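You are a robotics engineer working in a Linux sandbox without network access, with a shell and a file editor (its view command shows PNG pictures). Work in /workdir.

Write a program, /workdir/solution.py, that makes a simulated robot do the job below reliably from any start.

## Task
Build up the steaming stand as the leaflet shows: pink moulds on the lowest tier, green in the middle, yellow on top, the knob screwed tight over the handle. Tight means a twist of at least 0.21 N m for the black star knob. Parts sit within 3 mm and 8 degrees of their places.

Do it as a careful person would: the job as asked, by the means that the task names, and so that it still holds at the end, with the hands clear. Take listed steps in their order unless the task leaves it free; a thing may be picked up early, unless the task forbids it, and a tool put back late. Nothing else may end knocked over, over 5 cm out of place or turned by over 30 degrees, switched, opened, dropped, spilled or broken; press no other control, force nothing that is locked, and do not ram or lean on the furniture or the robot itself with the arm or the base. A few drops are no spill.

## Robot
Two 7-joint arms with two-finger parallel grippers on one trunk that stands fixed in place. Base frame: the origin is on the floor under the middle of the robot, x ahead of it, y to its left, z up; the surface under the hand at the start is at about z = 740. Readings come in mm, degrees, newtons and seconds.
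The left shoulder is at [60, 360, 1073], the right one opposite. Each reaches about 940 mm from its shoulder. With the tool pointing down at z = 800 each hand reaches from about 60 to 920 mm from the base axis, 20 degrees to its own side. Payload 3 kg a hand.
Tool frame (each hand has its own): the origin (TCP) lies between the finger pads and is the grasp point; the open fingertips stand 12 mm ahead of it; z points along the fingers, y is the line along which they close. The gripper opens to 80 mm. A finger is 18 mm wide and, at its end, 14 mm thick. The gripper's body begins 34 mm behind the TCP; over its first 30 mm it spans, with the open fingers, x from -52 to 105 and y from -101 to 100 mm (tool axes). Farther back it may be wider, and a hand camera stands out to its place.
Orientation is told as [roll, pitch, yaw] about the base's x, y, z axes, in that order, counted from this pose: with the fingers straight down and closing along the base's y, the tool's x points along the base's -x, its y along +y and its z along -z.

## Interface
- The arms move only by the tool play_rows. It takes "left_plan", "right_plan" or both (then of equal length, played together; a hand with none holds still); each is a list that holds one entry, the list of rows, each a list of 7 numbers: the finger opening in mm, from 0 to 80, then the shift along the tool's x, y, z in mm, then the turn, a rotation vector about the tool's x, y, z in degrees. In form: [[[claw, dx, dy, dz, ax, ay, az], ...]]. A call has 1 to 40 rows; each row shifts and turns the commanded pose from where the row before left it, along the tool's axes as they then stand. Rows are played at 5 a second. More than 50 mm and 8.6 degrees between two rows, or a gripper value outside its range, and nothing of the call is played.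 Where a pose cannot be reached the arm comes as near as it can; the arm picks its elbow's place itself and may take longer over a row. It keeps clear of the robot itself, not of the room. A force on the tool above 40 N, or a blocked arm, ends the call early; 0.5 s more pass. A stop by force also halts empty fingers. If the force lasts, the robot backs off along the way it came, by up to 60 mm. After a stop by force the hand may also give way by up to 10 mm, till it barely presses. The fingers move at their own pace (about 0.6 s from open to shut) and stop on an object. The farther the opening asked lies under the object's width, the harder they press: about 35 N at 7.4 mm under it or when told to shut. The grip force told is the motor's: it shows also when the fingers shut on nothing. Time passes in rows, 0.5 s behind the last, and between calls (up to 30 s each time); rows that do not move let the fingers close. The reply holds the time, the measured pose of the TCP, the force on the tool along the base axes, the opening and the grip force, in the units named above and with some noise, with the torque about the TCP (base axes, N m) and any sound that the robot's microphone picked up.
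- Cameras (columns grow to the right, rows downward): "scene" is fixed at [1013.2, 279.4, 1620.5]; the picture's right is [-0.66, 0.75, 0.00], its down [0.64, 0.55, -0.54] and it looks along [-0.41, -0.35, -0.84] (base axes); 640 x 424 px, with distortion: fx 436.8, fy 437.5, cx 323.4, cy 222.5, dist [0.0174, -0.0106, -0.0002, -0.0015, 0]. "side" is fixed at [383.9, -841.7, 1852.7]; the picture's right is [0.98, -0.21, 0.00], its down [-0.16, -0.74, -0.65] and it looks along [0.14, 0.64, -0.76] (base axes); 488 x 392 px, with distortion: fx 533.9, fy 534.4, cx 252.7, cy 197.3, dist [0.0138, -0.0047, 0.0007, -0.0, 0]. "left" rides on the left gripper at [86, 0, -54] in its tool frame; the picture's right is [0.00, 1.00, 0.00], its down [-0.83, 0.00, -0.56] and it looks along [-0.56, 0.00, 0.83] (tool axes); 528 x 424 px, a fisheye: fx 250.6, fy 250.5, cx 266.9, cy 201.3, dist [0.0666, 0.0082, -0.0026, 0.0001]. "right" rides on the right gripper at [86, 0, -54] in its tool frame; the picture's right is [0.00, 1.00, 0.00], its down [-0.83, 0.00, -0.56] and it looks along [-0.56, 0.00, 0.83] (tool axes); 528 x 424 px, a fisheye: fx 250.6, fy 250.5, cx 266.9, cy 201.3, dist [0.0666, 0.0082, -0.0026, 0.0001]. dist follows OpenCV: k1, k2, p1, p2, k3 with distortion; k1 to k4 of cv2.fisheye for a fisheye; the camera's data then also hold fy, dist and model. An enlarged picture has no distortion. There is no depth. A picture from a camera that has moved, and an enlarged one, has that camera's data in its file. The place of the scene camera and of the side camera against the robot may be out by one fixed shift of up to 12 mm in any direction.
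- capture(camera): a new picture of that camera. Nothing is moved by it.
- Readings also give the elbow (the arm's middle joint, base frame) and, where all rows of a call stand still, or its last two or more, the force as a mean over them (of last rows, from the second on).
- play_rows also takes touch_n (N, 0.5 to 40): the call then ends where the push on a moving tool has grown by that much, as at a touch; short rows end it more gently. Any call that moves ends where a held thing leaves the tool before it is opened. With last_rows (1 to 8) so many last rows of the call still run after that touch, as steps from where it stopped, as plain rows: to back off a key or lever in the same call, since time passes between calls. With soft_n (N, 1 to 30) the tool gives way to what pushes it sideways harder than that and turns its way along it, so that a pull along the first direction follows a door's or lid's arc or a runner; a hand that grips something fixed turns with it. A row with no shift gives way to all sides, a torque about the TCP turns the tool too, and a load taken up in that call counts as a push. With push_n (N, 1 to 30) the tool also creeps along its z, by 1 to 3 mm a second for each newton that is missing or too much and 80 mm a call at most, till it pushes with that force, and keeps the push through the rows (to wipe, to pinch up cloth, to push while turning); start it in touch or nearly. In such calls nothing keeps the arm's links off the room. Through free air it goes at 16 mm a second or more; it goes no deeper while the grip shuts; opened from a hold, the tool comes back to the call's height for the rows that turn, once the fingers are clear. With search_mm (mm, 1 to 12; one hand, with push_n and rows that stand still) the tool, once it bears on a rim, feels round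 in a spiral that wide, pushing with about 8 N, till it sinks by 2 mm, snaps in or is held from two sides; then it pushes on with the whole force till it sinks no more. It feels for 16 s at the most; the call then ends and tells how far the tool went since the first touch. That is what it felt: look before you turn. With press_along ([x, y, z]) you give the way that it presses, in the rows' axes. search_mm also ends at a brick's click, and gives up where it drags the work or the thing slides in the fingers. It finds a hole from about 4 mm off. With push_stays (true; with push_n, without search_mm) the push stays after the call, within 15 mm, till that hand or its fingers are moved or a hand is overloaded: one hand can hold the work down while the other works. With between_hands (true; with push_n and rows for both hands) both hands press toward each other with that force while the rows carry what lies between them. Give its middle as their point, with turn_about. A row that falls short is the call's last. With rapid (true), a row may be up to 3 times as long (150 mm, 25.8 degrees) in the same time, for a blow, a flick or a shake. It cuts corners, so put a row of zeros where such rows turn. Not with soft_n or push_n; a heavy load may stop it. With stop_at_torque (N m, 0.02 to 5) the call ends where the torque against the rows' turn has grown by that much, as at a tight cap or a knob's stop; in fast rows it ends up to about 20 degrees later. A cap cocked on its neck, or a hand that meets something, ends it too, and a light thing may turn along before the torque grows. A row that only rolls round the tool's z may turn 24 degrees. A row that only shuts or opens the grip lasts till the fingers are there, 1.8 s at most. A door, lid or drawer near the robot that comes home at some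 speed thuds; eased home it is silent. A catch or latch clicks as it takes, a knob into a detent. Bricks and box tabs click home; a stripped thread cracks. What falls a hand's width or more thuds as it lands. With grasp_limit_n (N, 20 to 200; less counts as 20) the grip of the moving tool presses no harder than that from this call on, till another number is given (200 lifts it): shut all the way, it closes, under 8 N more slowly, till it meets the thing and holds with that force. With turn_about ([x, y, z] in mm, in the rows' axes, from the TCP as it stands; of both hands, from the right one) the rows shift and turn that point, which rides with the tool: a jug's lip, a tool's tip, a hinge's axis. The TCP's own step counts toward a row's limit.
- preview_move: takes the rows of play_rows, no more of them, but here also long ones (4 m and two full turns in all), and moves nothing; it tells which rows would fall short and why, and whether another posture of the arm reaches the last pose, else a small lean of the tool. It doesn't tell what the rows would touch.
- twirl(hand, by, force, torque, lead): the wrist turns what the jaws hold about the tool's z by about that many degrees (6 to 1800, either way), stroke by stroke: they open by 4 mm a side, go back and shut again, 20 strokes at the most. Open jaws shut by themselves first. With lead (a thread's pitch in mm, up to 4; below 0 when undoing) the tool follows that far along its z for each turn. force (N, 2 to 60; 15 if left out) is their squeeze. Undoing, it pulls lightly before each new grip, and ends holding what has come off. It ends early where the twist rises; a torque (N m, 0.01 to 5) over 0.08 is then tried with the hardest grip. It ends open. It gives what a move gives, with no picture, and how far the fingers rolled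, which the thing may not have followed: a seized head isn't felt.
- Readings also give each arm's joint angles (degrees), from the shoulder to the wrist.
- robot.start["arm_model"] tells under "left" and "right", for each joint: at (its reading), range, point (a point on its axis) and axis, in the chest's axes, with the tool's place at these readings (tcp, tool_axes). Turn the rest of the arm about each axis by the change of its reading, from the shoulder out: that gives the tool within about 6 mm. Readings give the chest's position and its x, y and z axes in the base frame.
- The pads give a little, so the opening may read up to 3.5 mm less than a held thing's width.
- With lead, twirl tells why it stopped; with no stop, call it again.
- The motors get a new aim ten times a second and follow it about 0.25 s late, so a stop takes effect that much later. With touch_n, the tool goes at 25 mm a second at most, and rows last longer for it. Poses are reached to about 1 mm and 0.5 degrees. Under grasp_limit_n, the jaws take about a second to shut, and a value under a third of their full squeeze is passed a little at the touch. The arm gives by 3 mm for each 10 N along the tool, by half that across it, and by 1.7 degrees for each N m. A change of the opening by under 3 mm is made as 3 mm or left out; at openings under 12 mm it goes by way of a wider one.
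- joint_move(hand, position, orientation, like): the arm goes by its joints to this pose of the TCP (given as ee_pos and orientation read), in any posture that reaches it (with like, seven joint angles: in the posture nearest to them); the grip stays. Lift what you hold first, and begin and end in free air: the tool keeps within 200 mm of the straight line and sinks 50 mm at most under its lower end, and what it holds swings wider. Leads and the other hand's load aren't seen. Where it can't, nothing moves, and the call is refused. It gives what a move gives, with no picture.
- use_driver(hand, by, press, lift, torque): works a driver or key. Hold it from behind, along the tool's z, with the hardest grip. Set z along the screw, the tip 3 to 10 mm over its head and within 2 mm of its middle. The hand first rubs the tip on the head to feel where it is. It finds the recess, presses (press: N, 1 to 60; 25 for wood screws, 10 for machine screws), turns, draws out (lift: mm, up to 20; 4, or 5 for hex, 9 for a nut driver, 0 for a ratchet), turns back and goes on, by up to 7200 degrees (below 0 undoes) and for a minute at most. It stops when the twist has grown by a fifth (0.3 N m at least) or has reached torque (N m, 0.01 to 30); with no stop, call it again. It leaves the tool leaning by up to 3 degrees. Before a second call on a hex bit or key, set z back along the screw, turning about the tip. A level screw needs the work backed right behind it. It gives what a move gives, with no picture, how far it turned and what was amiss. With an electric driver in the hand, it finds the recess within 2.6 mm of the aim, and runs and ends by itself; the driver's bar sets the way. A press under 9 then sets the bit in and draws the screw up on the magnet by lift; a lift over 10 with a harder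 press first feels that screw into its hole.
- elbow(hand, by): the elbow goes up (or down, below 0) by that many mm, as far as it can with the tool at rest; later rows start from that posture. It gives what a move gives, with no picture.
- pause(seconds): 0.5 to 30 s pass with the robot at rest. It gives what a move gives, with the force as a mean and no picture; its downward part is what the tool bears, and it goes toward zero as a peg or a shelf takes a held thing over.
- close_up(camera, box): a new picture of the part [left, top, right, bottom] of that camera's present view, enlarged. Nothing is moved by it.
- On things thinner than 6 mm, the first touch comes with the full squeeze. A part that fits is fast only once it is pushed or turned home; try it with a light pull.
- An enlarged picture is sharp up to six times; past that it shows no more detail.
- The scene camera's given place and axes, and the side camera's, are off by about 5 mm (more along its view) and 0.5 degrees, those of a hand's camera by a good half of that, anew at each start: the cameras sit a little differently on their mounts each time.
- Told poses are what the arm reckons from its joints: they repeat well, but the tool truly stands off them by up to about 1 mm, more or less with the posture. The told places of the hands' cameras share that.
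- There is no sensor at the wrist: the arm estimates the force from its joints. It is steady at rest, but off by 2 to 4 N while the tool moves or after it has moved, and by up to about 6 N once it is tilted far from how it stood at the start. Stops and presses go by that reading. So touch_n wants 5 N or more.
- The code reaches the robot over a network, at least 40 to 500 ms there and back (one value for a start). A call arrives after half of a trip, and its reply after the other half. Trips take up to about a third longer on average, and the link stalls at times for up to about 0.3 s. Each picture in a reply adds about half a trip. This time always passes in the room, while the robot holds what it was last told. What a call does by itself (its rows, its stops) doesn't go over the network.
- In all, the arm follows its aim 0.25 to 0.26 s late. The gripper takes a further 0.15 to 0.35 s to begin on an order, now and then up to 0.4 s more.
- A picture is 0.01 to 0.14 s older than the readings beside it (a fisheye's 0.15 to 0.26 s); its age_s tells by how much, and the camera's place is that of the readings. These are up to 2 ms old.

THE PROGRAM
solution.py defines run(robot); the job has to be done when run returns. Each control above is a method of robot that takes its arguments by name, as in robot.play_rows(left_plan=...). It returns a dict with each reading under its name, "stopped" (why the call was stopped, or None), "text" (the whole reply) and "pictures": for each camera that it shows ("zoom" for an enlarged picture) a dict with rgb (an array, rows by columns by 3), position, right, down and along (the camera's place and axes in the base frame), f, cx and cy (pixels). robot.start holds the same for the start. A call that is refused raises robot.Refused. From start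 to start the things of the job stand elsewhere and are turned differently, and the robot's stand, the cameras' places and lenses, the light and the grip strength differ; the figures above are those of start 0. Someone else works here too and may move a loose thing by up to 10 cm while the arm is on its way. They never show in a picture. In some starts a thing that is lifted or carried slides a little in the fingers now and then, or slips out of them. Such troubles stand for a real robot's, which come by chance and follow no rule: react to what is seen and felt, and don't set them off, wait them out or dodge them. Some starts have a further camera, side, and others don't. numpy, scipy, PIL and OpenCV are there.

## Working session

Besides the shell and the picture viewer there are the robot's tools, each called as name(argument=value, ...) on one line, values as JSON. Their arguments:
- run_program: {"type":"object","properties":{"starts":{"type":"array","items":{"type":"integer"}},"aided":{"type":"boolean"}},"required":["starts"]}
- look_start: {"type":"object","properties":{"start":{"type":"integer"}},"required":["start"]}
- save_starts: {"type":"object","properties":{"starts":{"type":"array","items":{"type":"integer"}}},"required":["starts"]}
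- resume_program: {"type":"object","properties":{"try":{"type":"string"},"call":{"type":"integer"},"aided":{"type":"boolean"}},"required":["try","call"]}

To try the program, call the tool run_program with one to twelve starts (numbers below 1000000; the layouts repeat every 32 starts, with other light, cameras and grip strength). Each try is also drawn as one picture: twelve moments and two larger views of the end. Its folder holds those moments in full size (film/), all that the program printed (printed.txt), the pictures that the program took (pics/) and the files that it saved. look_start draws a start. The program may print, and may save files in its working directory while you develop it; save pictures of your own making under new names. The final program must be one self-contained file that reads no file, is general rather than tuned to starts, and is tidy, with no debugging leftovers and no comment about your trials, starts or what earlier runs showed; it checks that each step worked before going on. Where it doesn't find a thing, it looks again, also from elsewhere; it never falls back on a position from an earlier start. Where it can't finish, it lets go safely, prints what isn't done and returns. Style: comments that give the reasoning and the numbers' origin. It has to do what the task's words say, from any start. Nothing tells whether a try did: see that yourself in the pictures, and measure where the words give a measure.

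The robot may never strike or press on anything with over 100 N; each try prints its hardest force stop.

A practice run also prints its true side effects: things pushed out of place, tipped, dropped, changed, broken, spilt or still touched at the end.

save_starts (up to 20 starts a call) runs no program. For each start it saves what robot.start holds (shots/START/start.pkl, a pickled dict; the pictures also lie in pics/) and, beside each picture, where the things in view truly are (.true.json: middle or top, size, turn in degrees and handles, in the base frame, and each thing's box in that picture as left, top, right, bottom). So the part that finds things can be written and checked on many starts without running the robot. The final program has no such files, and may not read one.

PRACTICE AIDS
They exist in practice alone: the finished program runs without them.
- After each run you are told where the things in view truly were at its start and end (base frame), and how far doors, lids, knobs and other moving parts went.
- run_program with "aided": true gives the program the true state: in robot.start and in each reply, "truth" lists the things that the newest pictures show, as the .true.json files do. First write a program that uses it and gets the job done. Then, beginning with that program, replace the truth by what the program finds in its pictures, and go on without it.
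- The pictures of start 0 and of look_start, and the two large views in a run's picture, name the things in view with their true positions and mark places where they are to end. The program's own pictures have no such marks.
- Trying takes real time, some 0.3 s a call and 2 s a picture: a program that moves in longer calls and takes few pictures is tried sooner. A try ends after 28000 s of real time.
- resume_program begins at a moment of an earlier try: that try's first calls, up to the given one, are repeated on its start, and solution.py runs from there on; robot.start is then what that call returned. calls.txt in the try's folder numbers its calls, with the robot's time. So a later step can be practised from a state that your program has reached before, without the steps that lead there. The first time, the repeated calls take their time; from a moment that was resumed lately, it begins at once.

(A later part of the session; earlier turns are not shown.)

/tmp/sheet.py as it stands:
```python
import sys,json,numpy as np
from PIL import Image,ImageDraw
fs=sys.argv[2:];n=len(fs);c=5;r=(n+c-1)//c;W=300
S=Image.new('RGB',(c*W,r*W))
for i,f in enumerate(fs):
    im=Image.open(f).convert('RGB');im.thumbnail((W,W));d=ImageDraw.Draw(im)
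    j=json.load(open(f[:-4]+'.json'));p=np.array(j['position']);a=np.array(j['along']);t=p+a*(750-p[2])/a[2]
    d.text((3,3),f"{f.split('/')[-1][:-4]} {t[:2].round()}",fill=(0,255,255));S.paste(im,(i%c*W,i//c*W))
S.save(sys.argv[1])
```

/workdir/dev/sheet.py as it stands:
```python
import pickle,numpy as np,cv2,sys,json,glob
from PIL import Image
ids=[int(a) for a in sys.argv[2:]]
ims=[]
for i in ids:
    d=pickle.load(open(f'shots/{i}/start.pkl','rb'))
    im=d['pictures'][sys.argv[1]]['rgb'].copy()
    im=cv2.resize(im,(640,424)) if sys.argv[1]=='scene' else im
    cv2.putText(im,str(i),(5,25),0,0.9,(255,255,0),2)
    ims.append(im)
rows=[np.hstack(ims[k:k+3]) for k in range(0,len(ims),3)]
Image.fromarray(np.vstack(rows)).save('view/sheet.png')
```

run_program(starts=[85,91,58,60,61,62,63,64,65,66,67,68])

```text
start 85: the program ran to its end; ended at 1114 s after 428 calls; force stops 0; side effects: none; picture: runs/055_start85/film.png
truly, at the start (base frame, mm): steaming stand base middle [664.0, -17.0, 837.0], turned 4.0 degrees; pink nest mould middle [684.0, 195.0, 753.0], turned -75.0 degrees; pink nest mould middle [561.0, -268.0, 753.0], turned -74.0 degrees; pink nest mould middle [464.0, 146.0, 753.0], turned -12.0 degrees; pink nest mould middle [420.0, -196.0, 753.0], turned 151.0 degrees; steaming tier middle [836.0, 75.0, 763.0], turned -97.0 degrees; green nest mould middle [517.0, 225.0, 753.0], turned -81.0 degrees; green nest mould middle [521.0, -121.0, 753.0], turned -5.0 degrees; green nest mould middle [731.0, -175.0, 753.0], turned 44.0 degrees; green nest mould middle [865.0, 216.0, 753.0], turned -15.0 degrees; steaming tier middle [854.0, -155.0, 763.0], turned -89.0 degrees; yellow nest mould middle [452.0, -9.0,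 753.0], turned -48.0 degrees; yellow nest mould middle [632.0, -160.0, 753.0], turned -15.0 degrees; yellow nest mould middle [722.0, -278.0, 753.0], turned -39.0 degrees; yellow nest mould middle [600.0, 175.0, 753.0], turned 67.0 degrees; wooden lifting handle middle [535.0, 9.0, 747.0], turned -79.0 degrees
truly, at the end (base frame, mm): steaming stand base middle [666.0, -16.0, 837.0], turned 3.0 degrees; pink nest mould middle [625.0, 22.0, 775.0], turned 24.0 degrees; pink nest mould middle [704.0, 25.0, 775.0], turned -56.0 degrees; pink nest mould middle [708.0, -55.0, 775.0], turned 157.0 degrees; pink nest mould middle [627.0, -59.0, 775.0], turned 69.0 degrees; steaming tier middle [666.0, -17.0, 837.0], turned 2.0 degrees; green nest mould middle [707.0, -56.0, 821.0], turned -63.0 degrees; green nest mould middle [705.0, 24.0, 821.0], turned 173.0 degrees; green nest mould middle [627.0, -58.0, 821.0], turned -9.0 degrees; green nest mould middle [625.0, 22.0, 821.0], turned -57.0 degrees; steaming tier middle [666.0, -17.0, 883.0], turned -87.0 degrees; yellow nest mould middle [708.0, -54.0, 867.0], turned 169.0 degrees; yellow nest mould middle [704.0, 26.0, 867.0], turned -178.0 degrees; yellow nest mould middle [624.0, 21.0, 867.0], turned 170.0 degrees; yellow nest mould middle [628.0, -59.0, 867.0], turned -106.0 degrees; wooden lifting handle middle [666.0, -16.0, 913.0], turned 3.0 degrees
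Done: all parts are on the stand, and the knob is tight.

start 91: the program ran to its end; ended at 1581 s after 604 calls; force stops 0; side effects: none; picture: runs/055_start91/film.png
truly, at the start (base frame, mm): steaming stand base middle [734.0, -42.0, 837.0], turned -84.0 degrees; pink nest mould middle [828.0, 214.0, 753.0], turned 0.0 degrees; pink nest mould middle [629.0, -302.0, 753.0], turned 85.0 degrees; pink nest mould middle [754.0, 214.0, 753.0], turned -171.0 degrees; pink nest mould middle [461.0, -162.0, 753.0], turned 39.0 degrees; steaming tier middle [908.0, 98.0, 763.0], turned -89.0 degrees; green nest mould middle [660.0, 202.0, 753.0], turned -174.0 degrees; green nest mould middle [703.0, -179.0, 753.0], turned -76.0 degrees; green nest mould middle [782.0, -226.0, 753.0], turned -7.0 degrees; green nest mould middle [741.0, 98.0, 753.0], turned -87.0 degrees; steaming tier middle [907.0, -226.0, 763.0], turned -1.0 degrees; yellow nest mould middle [543.0, 119.0, 753.0], turned -2.0 degrees; yellow nest mould middle [603.0, -183.0, 753.0], turned 7.0 degrees; yellow nest mould middle [715.0, -309.0, 753.0], turned 80.0 degrees; yellow nest mould middle [668.0, 126.0, 753.0], turned -4.0 degrees; wooden lifting handle middle [521.0, -17.0, 747.0], turned 38.0 degrees
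truly, at the end (base frame, mm): steaming stand base middle [694.0, -25.0, 837.0], turned -102.0 degrees; pink nest mould middle [741.0, 6.0, 775.0], turned -158.0 degrees; pink nest mould middle [724.0, -72.0, 775.0], turned -53.0 degrees; pink nest mould middle [646.0, -55.0, 775.0], turned -159.0 degrees; pink nest mould middle [664.0, 23.0, 775.0], turned 147.0 degrees; steaming tier middle [694.0, -24.0, 883.0], turned -102.0 degrees; green nest mould middle [725.0, -72.0, 821.0], turned -142.0 degrees; green nest mould middle [646.0, -54.0, 821.0], turned -105.0 degrees; green nest mould middle [663.0, 24.0, 821.0], turned -156.0 degrees; green nest mould middle [742.0, 6.0, 821.0], turned -125.0 degrees; steaming tier middle [694.0, -24.0, 837.0], turned -13.0 degrees; yellow nest mould middle [741.0, 6.0, 867.0], turned 9.0 degrees; yellow nest mould middle [646.0, -55.0, 867.0], turned 23.0 degrees; yellow nest mould middle [664.0, 23.0, 867.0], turned 62.0 degrees; yellow nest mould middle [724.0, -72.0, 867.0], turned 129.0 degrees; wooden lifting handle middle [694.0, -25.0, 913.0], turned -12.0 degrees
Setback: no grip can put the tier on.
Setback: no grip can put the tier on.
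Setback: no grip can put the tier on.
Setback: the tier slipped out of the fingers.
Setback: the yellow mould slipped out of the fingers.
Done: all parts are on the stand, and the knob is tight.

start 58: the program ran to its end; ended at 1110 s after 486 calls; force stops 0; side effects: none; picture: runs/055_start58/film.png
truly, at the start (base frame, mm): steaming stand base middle [667.0, -16.0, 837.0], turned 89.0 degrees; pink nest mould middle [439.0, 119.0, 753.0], turned -79.0 degrees; pink nest mould middle [658.0, -285.0, 753.0], turned -170.0 degrees; pink nest mould middle [826.0, 192.0, 753.0], turned -114.0 degrees; pink nest mould middle [482.0, -106.0, 753.0], turned -160.0 degrees; steaming tier middle [858.0, 68.0, 763.0], turned 179.0 degrees; green nest mould middle [460.0, 1.0, 753.0], turned 57.0 degrees; green nest mould middle [528.0, -299.0, 753.0], turned -12.0 degrees; green nest mould middle [731.0, -175.0, 753.0], turned 44.0 degrees; green nest mould middle [731.0, 115.0, 753.0], turned 111.0 degrees; steaming tier middle [855.0, -148.0, 763.0], turned -91.0 degrees; yellow nest mould middle [520.0, 163.0, 753.0], turned 96.0 degrees; yellow nest mould middle [593.0, -135.0, 753.0], turned 4.0 degrees; yellow nest mould middle [841.0, -311.0, 753.0], turned -168.0 degrees; yellow nest mould middle [618.0, 172.0, 753.0], turned -52.0 degrees; wooden lifting handle middle [550.0, 1.0, 747.0], turned 102.0 degrees
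truly, at the end (base frame, mm): steaming stand base middle [667.0, -16.0, 837.0], turned 87.0 degrees; pink nest mould middle [705.0, -58.0, 775.0], turned 89.0 degrees; pink nest mould middle [630.0, 26.0, 775.0], turned 148.0 degrees; pink nest mould middle [709.0, 21.0, 775.0], turned 84.0 degrees; pink nest mould middle [625.0, -53.0, 775.0], turned 108.0 degrees; steaming tier middle [667.0, -16.0, 883.0], turned -94.0 degrees; green nest mould middle [630.0, 27.0, 821.0], turned -96.0 degrees; green nest mould middle [626.0, -53.0, 821.0], turned -95.0 degrees; green nest mould middle [706.0, -57.0, 821.0], turned 92.0 degrees; green nest mould middle [710.0, 22.0, 821.0], turned 128.0 degrees; steaming tier middle [668.0, -15.0, 837.0], turned 177.0 degrees; yellow nest mould middle [630.0, 26.0, 867.0], turned 176.0 degrees; yellow nest mould middle [624.0, -53.0, 867.0], turned -19.0 degrees; yellow nest mould middle [704.0, -59.0, 867.0], turned -116.0 degrees; yellow nest mould middle [709.0, 21.0, 867.0], turned -15.0 degrees; wooden lifting handle middle [668.0, -16.0, 913.0], turned 86.0 degrees
Setback: the pink mould is no longer where it was seen.
Setback: the green mould slipped out of the fingers.
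Setback: the yellow mould slipped out of the fingers.
Done: all parts are on the stand, and the knob is tight.

start 60: the program ran to its end; ended at 958 s after 409 calls; force stops 0; side effects: none; picture: runs/055_start60/film.png
truly, at the start (base frame, mm): steaming stand base middle [733.0, 15.0, 837.0], turned -82.0 degrees; pink nest mould middle [601.0, 48.0, 753.0], turned 1.0 degrees; pink nest mould middle [753.0, -224.0, 753.0], turned -123.0 degrees; pink nest mould middle [771.0, 268.0, 753.0], turned 178.0 degrees; pink nest mould middle [467.0, -28.0, 753.0], turned -168.0 degrees; steaming tier middle [901.0, 150.0, 763.0], turned -90.0 degrees; green nest mould middle [688.0, 266.0, 753.0], turned -81.0 degrees; green nest mould middle [469.0, -137.0, 753.0], turned -118.0 degrees; green nest mould middle [781.0, -125.0, 753.0], turned 44.0 degrees; green nest mould middle [771.0, 177.0, 753.0], turned 59.0 degrees; steaming tier middle [901.0, -110.0, 763.0], turned -90.0 degrees; yellow nest mould middle [594.0, 252.0, 753.0], turned -4.0 degrees; yellow nest mould middle [881.0, -238.0, 753.0], turned -126.0 degrees; yellow nest mould middle [659.0, -156.0, 753.0], turned -3.0 degrees; yellow nest mould middle [647.0, 165.0, 753.0], turned -39.0 degrees; wooden lifting handle middle [476.0, 131.0, 747.0], turned -55.0 degrees
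truly, at the end (base frame, mm): steaming stand base middle [732.0, 16.0, 837.0], turned -87.0 degrees; pink nest mould middle [770.0, 57.0, 775.0], turned -124.0 degrees; pink nest mould middle [774.0, -22.0, 775.0], turned -158.0 degrees; pink nest mould middle [695.0, -26.0, 775.0], turned 134.0 degrees; pink nest mould middle [691.0, 53.0, 775.0], turned -33.0 degrees; steaming tier middle [732.0, 15.0, 837.0], turned -88.0 degrees; green nest mould middle [694.0, -26.0, 821.0], turned -136.0 degrees; green nest mould middle [774.0, -23.0, 821.0], turned 158.0 degrees; green nest mould middle [691.0, 53.0, 821.0], turned -62.0 degrees; green nest mould middle [771.0, 57.0, 821.0], turned 74.0 degrees; steaming tier middle [732.0, 16.0, 883.0], turned -87.0 degrees; yellow nest mould middle [775.0, -22.0, 867.0], turned 60.0 degrees; yellow nest mould middle [690.0, 53.0, 867.0], turned -132.0 degrees; yellow nest mould middle [694.0, -27.0, 867.0], turned 23.0 degrees; yellow nest mould middle [770.0, 58.0, 867.0], turned -52.0 degrees; wooden lifting handle middle [732.0, 15.0, 913.0], turned -88.0 degrees
Setback: the yellow mould slipped out of the fingers.
Done: all parts are on the stand, and the knob is tight.

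start 61: the program ran to its end; ended at 995 s after 413 calls; force stops 0; side effects: none; picture: runs/055_start61/film.png
truly, at the start (base frame, mm): steaming stand base middle [652.0, -45.0, 837.0], turned -93.0 degrees; pink nest mould middle [636.0, 107.0, 753.0], turned -114.0 degrees; pink nest mould middle [456.0, -220.0, 753.0], turned -88.0 degrees; pink nest mould middle [513.0, -77.0, 753.0], turned -115.0 degrees; pink nest mould middle [569.0, -191.0, 753.0], turned 179.0 degrees; steaming tier middle [851.0, 100.0, 763.0], turned -90.0 degrees; green nest mould middle [689.0, 195.0, 753.0], turned -35.0 degrees; green nest mould middle [574.0, -293.0, 753.0], turned -88.0 degrees; green nest mould middle [731.0, -175.0, 753.0], turned 44.0 degrees; green nest mould middle [730.0, 83.0, 753.0], turned 171.0 degrees; steaming tier middle [851.0, -160.0, 763.0], turned -90.0 degrees; yellow nest mould middle [536.0, 138.0, 753.0], turned 58.0 degrees; yellow nest mould middle [646.0, -175.0, 753.0], turned -23.0 degrees; yellow nest mould middle [663.0, -300.0, 753.0], turned 37.0 degrees; yellow nest mould middle [395.0, 28.0, 753.0], turned -125.0 degrees; wooden lifting handle middle [462.0, 172.0, 747.0], turned 92.0 degrees
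truly, at the end (base frame, mm): steaming stand base middle [653.0, -45.0, 837.0], turned -93.0 degrees; pink nest mould middle [616.0, -3.0, 775.0], turned -74.0 degrees; pink nest mould middle [690.0, -87.0, 775.0], turned -68.0 degrees; pink nest mould middle [611.0, -82.0, 775.0], turned -14.0 degrees; pink nest mould middle [695.0, -7.0, 775.0], turned 52.0 degrees; steaming tier middle [653.0, -45.0, 883.0], turned -3.0 degrees; green nest mould middle [612.0, -83.0, 821.0], turned -100.0 degrees; green nest mould middle [691.0, -87.0, 821.0], turned 45.0 degrees; green nest mould middle [615.0, -4.0, 821.0], turned -168.0 degrees; green nest mould middle [695.0, -7.0, 821.0], turned 131.0 degrees; steaming tier middle [653.0, -45.0, 837.0], turned 177.0 degrees; yellow nest mould middle [691.0, -87.0, 867.0], turned -107.0 degrees; yellow nest mould middle [612.0, -83.0, 867.0], turned -63.0 degrees; yellow nest mould middle [616.0, -3.0, 867.0], turned 157.0 degrees; yellow nest mould middle [696.0, -8.0, 867.0], turned -74.0 degrees; wooden lifting handle middle [653.0, -45.0, 913.0], turned -3.0 degrees
Setback: the knob is no longer where it was seen.
Done: all parts are on the stand, and the knob is tight.

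start 62: the program ran to its end; ended at 1436 s after 565 calls; force stops 0; side effects: none; picture: runs/055_start62/film.png
truly, at the start (base frame, mm): steaming stand base middle [647.0, 41.0, 837.0], turned -89.0 degrees; pink nest mould middle [586.0, 194.0, 753.0], turned -97.0 degrees; pink nest mould middle [605.0, -243.0, 753.0], turned -24.0 degrees; pink nest mould middle [440.0, -72.0, 753.0], turned -68.0 degrees; pink nest mould middle [416.0, -165.0, 753.0], turned -111.0 degrees; steaming tier middle [825.0, 131.0, 763.0], turned 177.0 degrees; green nest mould middle [845.0, 255.0, 753.0], turned 166.0 degrees; green nest mould middle [498.0, -249.0, 753.0], turned -19.0 degrees; green nest mould middle [877.0, -243.0, 753.0], turned 175.0 degrees; green nest mould middle [462.0, 244.0, 753.0], turned 92.0 degrees; steaming tier middle [828.0, -81.0, 763.0], turned -81.0 degrees; yellow nest mould middle [438.0, 100.0, 753.0], turned -37.0 degrees; yellow nest mould middle [613.0, -113.0, 753.0], turned -54.0 degrees; yellow nest mould middle [774.0, -237.0, 753.0], turned 23.0 degrees; yellow nest mould middle [692.0, 185.0, 753.0], turned 54.0 degrees; wooden lifting handle middle [531.0, 69.0, 747.0], turned -103.0 degrees
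truly, at the end (base frame, mm): steaming stand base middle [650.0, 43.0, 837.0], turned -115.0 degrees; pink nest mould middle [669.0, -11.0, 775.0], turned 37.0 degrees; pink nest mould middle [704.0, 62.0, 775.0], turned -121.0 degrees; pink nest mould middle [631.0, 97.0, 775.0], turned 55.0 degrees; pink nest mould middle [596.0, 24.0, 775.0], turned -48.0 degrees; steaming tier middle [650.0, 43.0, 837.0], turned 149.0 degrees; green nest mould middle [636.0, 98.0, 821.0], turned -21.0 degrees; green nest mould middle [594.0, 33.0, 826.0], turned -61.0 degrees; green nest mould middle [705.0, 57.0, 821.0], turned 131.0 degrees; green nest mould middle [663.0, -11.0, 821.0], turned 150.0 degrees; steaming tier middle [649.0, 43.0, 883.0], turned 154.0 degrees; yellow nest mould middle [595.0, 25.0, 867.0], turned 107.0 degrees; yellow nest mould middle [702.0, 62.0, 867.0], turned 90.0 degrees; yellow nest mould middle [667.0, -10.0, 867.0], turned 166.0 degrees; yellow nest mould middle [630.0, 97.0, 867.0], turned 87.0 degrees; wooden lifting handle middle [650.0, 43.0, 913.0], turned -26.0 degrees
Setback: a green mould does not seem to sit in its ring.
Setback: a mould has left its ring.
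Done: all parts are on the stand, and the knob is tight.

start 63: the program ran to its end; ended at 1158 s after 520 calls; force stops 0; side effects: none; picture: runs/055_start63/film.png
truly, at the start (base frame, mm): steaming stand base middle [719.0, 6.0, 837.0], turned -95.0 degrees; pink nest mould middle [645.0, 183.0, 753.0], turned -11.0 degrees; pink nest mould middle [458.0, -169.0, 753.0], turned 167.0 degrees; pink nest mould middle [450.0, 254.0, 753.0], turned -177.0 degrees; pink nest mould middle [511.0, 11.0, 753.0], turned 26.0 degrees; steaming tier middle [891.0, 143.0, 763.0], turned -94.0 degrees; green nest mould middle [668.0, 277.0, 753.0], turned -44.0 degrees; green nest mould middle [545.0, -179.0, 753.0], turned -144.0 degrees; green nest mould middle [781.0, -125.0, 753.0], turned 44.0 degrees; green nest mould middle [730.0, 165.0, 753.0], turned -96.0 degrees; steaming tier middle [901.0, -110.0, 763.0], turned -90.0 degrees; yellow nest mould middle [484.0, 112.0, 753.0], turned -177.0 degrees; yellow nest mould middle [645.0, -140.0, 753.0], turned 11.0 degrees; yellow nest mould middle [761.0, -253.0, 753.0], turned 59.0 degrees; yellow nest mould middle [792.0, 268.0, 753.0], turned 77.0 degrees; wooden lifting handle middle [594.0, 26.0, 747.0], turned -80.0 degrees
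truly, at the end (base frame, mm): steaming stand base middle [722.0, 9.0, 837.0], turned -100.0 degrees; pink nest mould middle [768.0, 42.0, 775.0], turned 35.0 degrees; pink nest mould middle [689.0, 55.0, 775.0], turned -178.0 degrees; pink nest mould middle [754.0, -37.0, 775.0], turned 159.0 degrees; pink nest mould middle [675.0, -23.0, 775.0], turned -69.0 degrees; steaming tier middle [722.0, 9.0, 837.0], turned -100.0 degrees; green nest mould middle [676.0, -24.0, 821.0], turned -139.0 degrees; green nest mould middle [690.0, 55.0, 821.0], turned 111.0 degrees; green nest mould middle [754.0, -36.0, 821.0], turned 29.0 degrees; green nest mould middle [768.0, 42.0, 821.0], turned -71.0 degrees; steaming tier middle [722.0, 9.0, 883.0], turned -100.0 degrees; yellow nest mould middle [768.0, 41.0, 867.0], turned -98.0 degrees; yellow nest mould middle [754.0, -37.0, 867.0], turned -14.0 degrees; yellow nest mould middle [689.0, 55.0, 867.0], turned 55.0 degrees; yellow nest mould middle [676.0, -24.0, 867.0], turned 31.0 degrees; wooden lifting handle middle [722.0, 9.0, 913.0], turned -101.0 degrees
Setback: the post is no longer where it was seen.
Setback: the handle slipped out of the fingers.
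Setback: a mould has left its ring.
Done: all parts are on the stand, and the knob is tight.

start 64: the program ran to its end; ended at 961 s after 389 calls; force stops 0; side effects: none; picture: runs/055_start64/film.png
truly, at the start (base frame, mm): steaming stand base middle [656.0, -30.0, 837.0], turned -90.0 degrees; pink nest mould middle [394.0, 217.0, 753.0], turned 166.0 degrees; pink nest mould middle [707.0, -290.0, 753.0], turned -93.0 degrees; pink nest mould middle [837.0, 220.0, 753.0], turned -16.0 degrees; pink nest mould middle [526.0, -109.0, 753.0], turned -150.0 degrees; steaming tier middle [851.0, 100.0, 763.0], turned -90.0 degrees; green nest mould middle [682.0, 220.0, 753.0], turned 48.0 degrees; green nest mould middle [588.0, -282.0, 753.0], turned 56.0 degrees; green nest mould middle [652.0, -160.0, 753.0], turned 73.0 degrees; green nest mould middle [700.0, 94.0, 753.0], turned 112.0 degrees; steaming tier middle [849.0, -107.0, 763.0], turned -97.0 degrees; yellow nest mould middle [500.0, 175.0, 753.0], turned 22.0 degrees; yellow nest mould middle [394.0, -48.0, 753.0], turned 27.0 degrees; yellow nest mould middle [521.0, -199.0, 753.0], turned 97.0 degrees; yellow nest mould middle [458.0, 61.0, 753.0], turned -36.0 degrees; wooden lifting handle middle [532.0, 2.0, 747.0], turned -90.0 degrees
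truly, at the end (base frame, mm): steaming stand base middle [656.0, -30.0, 837.0], turned -91.0 degrees; pink nest mould middle [695.0, -71.0, 775.0], turned 164.0 degrees; pink nest mould middle [617.0, 12.0, 775.0], turned -44.0 degrees; pink nest mould middle [615.0, -68.0, 775.0], turned 23.0 degrees; pink nest mould middle [697.0, 9.0, 775.0], turned -153.0 degrees; steaming tier middle [656.0, -30.0, 837.0], turned -92.0 degrees; green nest mould middle [614.0, -69.0, 821.0], turned -23.0 degrees; green nest mould middle [695.0, -71.0, 821.0], turned -116.0 degrees; green nest mould middle [617.0, 12.0, 821.0], turned -149.0 degrees; green nest mould middle [697.0, 9.0, 821.0], turned 111.0 degrees; steaming tier middle [657.0, -29.0, 883.0], turned -92.0 degrees; yellow nest mould middle [697.0, 10.0, 867.0], turned -160.0 degrees; yellow nest mould middle [616.0, -68.0, 867.0], turned -104.0 degrees; yellow nest mould middle [618.0, 11.0, 867.0], turned -65.0 degrees; yellow nest mould middle [695.0, -70.0, 867.0], turned -168.0 degrees; wooden lifting handle middle [657.0, -29.0, 913.0], turned -92.0 degrees
Done: all parts are on the stand, and the knob is tight.

start 65: the program ran to its end; ended at 1049 s after 446 calls; force stops 0; side effects: none; picture: runs/055_start65/film.png
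truly, at the start (base frame, mm): steaming stand base middle [666.0, -139.0, 837.0], turned -91.0 degrees; pink nest mould middle [471.0, -121.0, 753.0], turned -141.0 degrees; pink nest mould middle [855.0, -400.0, 753.0], turned -82.0 degrees; pink nest mould middle [723.0, 124.0, 753.0], turned 93.0 degrees; pink nest mould middle [372.0, -253.0, 753.0], turned 63.0 degrees; steaming tier middle [851.0, 0.0, 763.0], turned -90.0 degrees; green nest mould middle [649.0, 101.0, 753.0], turned -91.0 degrees; green nest mould middle [615.0, -411.0, 753.0], turned -5.0 degrees; green nest mould middle [708.0, -276.0, 753.0], turned 51.0 degrees; green nest mould middle [731.0, 15.0, 753.0], turned 111.0 degrees; steaming tier middle [851.0, -260.0, 763.0], turned -90.0 degrees; yellow nest mould middle [544.0, -5.0, 753.0], turned -78.0 degrees; yellow nest mould middle [557.0, -285.0, 753.0], turned 63.0 degrees; yellow nest mould middle [748.0, -414.0, 753.0], turned -89.0 degrees; yellow nest mould middle [632.0, -5.0, 753.0], turned 95.0 degrees; wooden lifting handle middle [449.0, 4.0, 747.0], turned -73.0 degrees
truly, at the end (base frame, mm): steaming stand base middle [669.0, -139.0, 837.0], turned -92.0 degrees; pink nest mould middle [711.0, -100.0, 775.0], turned -151.0 degrees; pink nest mould middle [628.0, -177.0, 775.0], turned -53.0 degrees; pink nest mould middle [631.0, -97.0, 775.0], turned 32.0 degrees; pink nest mould middle [708.0, -180.0, 775.0], turned 82.0 degrees; steaming tier middle [670.0, -139.0, 883.0], turned -2.0 degrees; green nest mould middle [628.0, -178.0, 821.0], turned -133.0 degrees; green nest mould middle [708.0, -181.0, 821.0], turned 164.0 degrees; green nest mould middle [711.0, -101.0, 821.0], turned -120.0 degrees;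 green nest mould middle [631.0, -98.0, 821.0], turned 100.0 degrees; steaming tier middle [669.0, -139.0, 837.0], turned -92.0 degrees; yellow nest mould middle [629.0, -177.0, 867.0], turned 81.0 degrees; yellow nest mould middle [632.0, -97.0, 867.0], turned -158.0 degrees; yellow nest mould middle [709.0, -180.0, 867.0], turned 151.0 degrees; yellow nest mould middle [712.0, -101.0, 867.0], turned 15.0 degrees; wooden lifting handle middle [670.0, -139.0, 913.0], turned -93.0 degrees
Done: all parts are on the stand, and the knob is tight.

start 66: the program ran to its end; ended at 1068 s after 454 calls; force stops 0; side effects: none; picture: runs/055_start66/film.png
truly, at the start (base frame, mm): steaming stand base middle [657.0, 35.0, 837.0], turned 178.0 degrees; pink nest mould middle [428.0, 59.0, 753.0], turned 153.0 degrees; pink nest mould middle [367.0, -106.0, 753.0], turned 64.0 degrees; pink nest mould middle [873.0, 226.0, 753.0], turned -83.0 degrees; pink nest mould middle [392.0, -247.0, 753.0], turned 16.0 degrees; steaming tier middle [851.0, 100.0, 763.0], turned -90.0 degrees; green nest mould middle [645.0, 185.0, 753.0], turned -83.0 degrees; green nest mould middle [487.0, -197.0, 753.0], turned 2.0 degrees; green nest mould middle [833.0, -302.0, 753.0], turned -77.0 degrees; green nest mould middle [452.0, 177.0, 753.0], turned 68.0 degrees; steaming tier middle [822.0, -157.0, 763.0], turned -91.0 degrees; yellow nest mould middle [535.0, 130.0, 753.0], turned -75.0 degrees; yellow nest mould middle [658.0, -171.0, 753.0], turned 101.0 degrees; yellow nest mould middle [562.0, -251.0, 753.0], turned 96.0 degrees; yellow nest mould middle [819.0, -28.0, 753.0], turned -156.0 degrees; wooden lifting handle middle [562.0, -110.0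, 747.0], turned -87.0 degrees
truly, at the end (base frame, mm): steaming stand base middle [659.0, 34.0, 837.0], turned 173.0 degrees; pink nest mould middle [704.0, 69.0, 775.0], turned -132.0 degrees; pink nest mould middle [694.0, -10.0, 775.0], turned 59.0 degrees; pink nest mould middle [615.0, -1.0, 775.0], turned -48.0 degrees; pink nest mould middle [625.0, 79.0, 775.0], turned -159.0 degrees; steaming tier middle [659.0, 34.0, 837.0], turned -7.0 degrees; green nest mould middle [614.0, 0.0, 821.0], turned 62.0 degrees; green nest mould middle [694.0, -11.0, 821.0], turned 118.0 degrees; green nest mould middle [625.0, 78.0, 821.0], turned -171.0 degrees; green nest mould middle [704.0, 69.0, 821.0], turned -117.0 degrees; steaming tier middle [659.0, 34.0, 883.0], turned -97.0 degrees; yellow nest mould middle [615.0, -1.0, 867.0], turned 71.0 degrees; yellow nest mould middle [703.0, 69.0, 867.0], turned -74.0 degrees; yellow nest mould middle [625.0, 78.0, 867.0], turned -109.0 degrees; yellow nest mould middle [694.0, -10.0, 867.0], turned 87.0 degrees; wooden lifting handle middle [659.0, 34.0, 913.0], turned -97.0 degrees
Setback: the tier is no longer where it was seen.
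Setback: the yellow mould is no longer where it was seen.
Done: all parts are on the stand, and the knob is tight.

start 67: the program ran to its end; ended at 1109 s after 423 calls; force stops 0; side effects: none; picture: runs/055_start67/film.png
truly, at the start (base frame, mm): steaming stand base middle [679.0, -15.0, 837.0], turned -101.0 degrees; pink nest mould middle [456.0, 54.0, 753.0], turned -71.0 degrees; pink nest mould middle [694.0, -309.0, 753.0], turned -19.0 degrees; pink nest mould middle [734.0, 212.0, 753.0], turned 0.0 degrees; pink nest mould middle [674.0, -156.0, 753.0], turned -126.0 degrees; steaming tier middle [851.0, 100.0, 763.0], turned -90.0 degrees; green nest mould middle [442.0, 195.0, 753.0], turned 145.0 degrees; green nest mould middle [562.0, -275.0, 753.0], turned -92.0 degrees; green nest mould middle [811.0, -21.0, 753.0], turned -94.0 degrees; green nest mould middle [703.0, 131.0, 753.0], turned -98.0 degrees; steaming tier middle [851.0, -160.0, 763.0], turned -90.0 degrees; yellow nest mould middle [550.0, 210.0, 753.0], turned -5.0 degrees; yellow nest mould middle [399.0, -252.0, 753.0], turned -86.0 degrees; yellow nest mould middle [773.0, -304.0, 753.0], turned 92.0 degrees; yellow nest mould middle [583.0, 125.0, 753.0], turned 104.0 degrees; wooden lifting handle middle [498.0, -73.0, 747.0], turned -88.0 degrees
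truly, at the end (base frame, mm): steaming stand base middle [679.0, -14.0, 837.0], turned -103.0 degrees; pink nest mould middle [726.0, 15.0, 775.0], turned -3.0 degrees; pink nest mould middle [708.0, -62.0, 775.0], turned 131.0 degrees; pink nest mould middle [630.0, -44.0, 775.0], turned -31.0 degrees; pink nest mould middle [649.0, 34.0, 775.0], turned 23.0 degrees; steaming tier middle [679.0, -14.0, 883.0], turned -104.0 degrees; green nest mould middle [650.0, 34.0, 821.0], turned -67.0 degrees; green nest mould middle [728.0, 16.0, 821.0], turned -91.0 degrees; green nest mould middle [708.0, -62.0, 821.0], turned 135.0 degrees; green nest mould middle [631.0, -44.0, 821.0], turned 90.0 degrees; steaming tier middle [679.0, -14.0, 837.0], turned -103.0 degrees; yellow nest mould middle [631.0, -43.0, 867.0], turned -96.0 degrees; yellow nest mould middle [707.0, -62.0, 867.0], turned 120.0 degrees; yellow nest mould middle [651.0, 34.0, 867.0], turned -100.0 degrees; yellow nest mould middle [727.0, 14.0, 867.0], turned 93.0 degrees; wooden lifting handle middle [678.0, -15.0, 913.0], turned -104.0 degrees
Setback: the knob is no longer where it was seen.
Done: all parts are on the stand, and the knob is tight.

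start 68: the program ran to its end; ended at 1060 s after 411 calls; force stops 0; side effects: none; picture: runs/055_start68/film.png
truly, at the start (base frame, mm): steaming stand base middle [706.0, -80.0, 837.0], turned -90.0 degrees; pink nest mould middle [540.0, 56.0, 753.0], turned -47.0 degrees; pink nest mould middle [653.0, -336.0, 753.0], turned 122.0 degrees; pink nest mould middle [689.0, 168.0, 753.0], turned 175.0 degrees; pink nest mould middle [476.0, -147.0, 753.0], turned 173.0 degrees; steaming tier middle [832.0, 97.0, 763.0], turned -84.0 degrees; green nest mould middle [447.0, 52.0, 753.0], turned 96.0 degrees; green nest mould middle [821.0, -353.0, 753.0], turned 6.0 degrees; green nest mould middle [467.0, -249.0, 753.0], turned 25.0 degrees; green nest mould middle [648.0, 54.0, 753.0], turned 146.0 degrees; steaming tier middle [892.0, -195.0, 763.0], turned -86.0 degrees; yellow nest mould middle [592.0, 144.0, 753.0], turned -76.0 degrees; yellow nest mould middle [623.0, -208.0, 753.0], turned -110.0 degrees; yellow nest mould middle [747.0, -216.0, 753.0], turned 53.0 degrees; yellow nest mould middle [495.0, -38.0, 753.0], turned -166.0 degrees; wooden lifting handle middle [851.0, -53.0, 747.0], turned -6.0 degrees
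truly, at the end (base frame, mm): steaming stand base middle [690.0, -41.0, 837.0], turned -91.0 degrees; pink nest mould middle [651.0, 0.0, 775.0], turned 62.0 degrees; pink nest mould middle [649.0, -80.0, 775.0], turned 106.0 degrees; pink nest mould middle [729.0, -82.0, 775.0], turned -146.0 degrees; pink nest mould middle [731.0, -2.0, 775.0], turned -99.0 degrees; steaming tier middle [690.0, -40.0, 837.0], turned -92.0 degrees; green nest mould middle [730.0, -81.0, 821.0], turned -75.0 degrees; green nest mould middle [652.0, 1.0, 821.0], turned -6.0 degrees; green nest mould middle [732.0, -1.0, 821.0], turned 72.0 degrees; green nest mould middle [650.0, -80.0, 821.0], turned -45.0 degrees; steaming tier middle [690.0, -41.0, 883.0], turned -92.0 degrees; yellow nest mould middle [650.0, -79.0, 867.0], turned 93.0 degrees; yellow nest mould middle [732.0, -2.0, 867.0], turned 121.0 degrees; yellow nest mould middle [652.0, 1.0, 867.0], turned -116.0 degrees; yellow nest mould middle [730.0, -82.0, 867.0], turned 13.0 degrees; wooden lifting handle middle [690.0, -41.0, 913.0], turned -92.0 degrees
Done: all parts are on the stand, and the knob is tight.
```

```bash
cd /workdir/runs/055_start62; tail -75 calls.txt | awk '{printf "%s:%s:%s ",$1,$2,$4}'; echo; python3 /tmp/sheet.py /tmp/s62.png $(ls pics/*.png | sort -t/ -k2 -n | tail -15)
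```

```text
491:1309.3:play_rows 492:1310.2:play_rows 493:1311.1:play_rows 494:1312.0:play_rows 495:1313.0:play_rows 496:1314.0:play_rows 497:1315.0:play_rows 498:1316.0:play_rows 499:1317.9:play_rows 500:1319.7:play_rows 501:1320.6:play_rows 502:1321.6:play_rows 503:1322.5:play_rows 504:1323.5:play_rows 505:1324.4:play_rows 506:1325.5:play_rows 507:1326.5:play_rows 508:1327.5:play_rows 509:1328.4:play_rows 510:1329.4:play_rows 511:1331.5:play_rows 512:1332.9:play_rows 513:1333.8:play_rows 514:1335.8:play_rows 515:1337.4:play_rows 516:1338.3:play_rows 517:1339.3:play_rows 518:1340.3:play_rows 519:1341.3:play_rows 520:1342.2:play_rows 521:1343.2:play_rows 522:1344.2:play_rows 523:1345.1:play_rows 524:1347.1:play_rows 525:1348.8:play_rows 526:1349.8:play_rows 527:1350.7:play_rows 528:1351.6:play_rows 529:1352.6:play_rows 530:1353.6:play_rows 531:1354.5:play_rows 532:1355.6:play_rows 533:1356.6:play_rows 534:1357.6:play_rows 535:1358.5:play_rows 536:1360.3:play_rows 537:1360.6:close_up 538:1364.7:play_rows 539:1365.0:close_up 540:1368.8:play_rows 541:1369.0:close_up 542:1372.9:play_rows 543:1373.2:close_up 544:1377.8:play_rows 545:1378.1:close_up 546:1385.6:play_rows 547:1392.4:play_rows 548:1392.6:capture 549:1393.7:close_up 550:1398.3:play_rows 551:1398.6:close_up 552:1402.8:play_rows 553:1403.1:close_up 554:1407.3:play_rows 555:1407.6:close_up 556:1411.4:play_rows 557:1411.6:close_up 558:1417.1:play_rows 559:1418.9:play_rows 560:1420.6:joint_move 561:1426.8:play_rows 562:1427.1:capture 563:1429.8:play_rows 564:1431.5:play_rows 565:1436.3:play_rows 
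```

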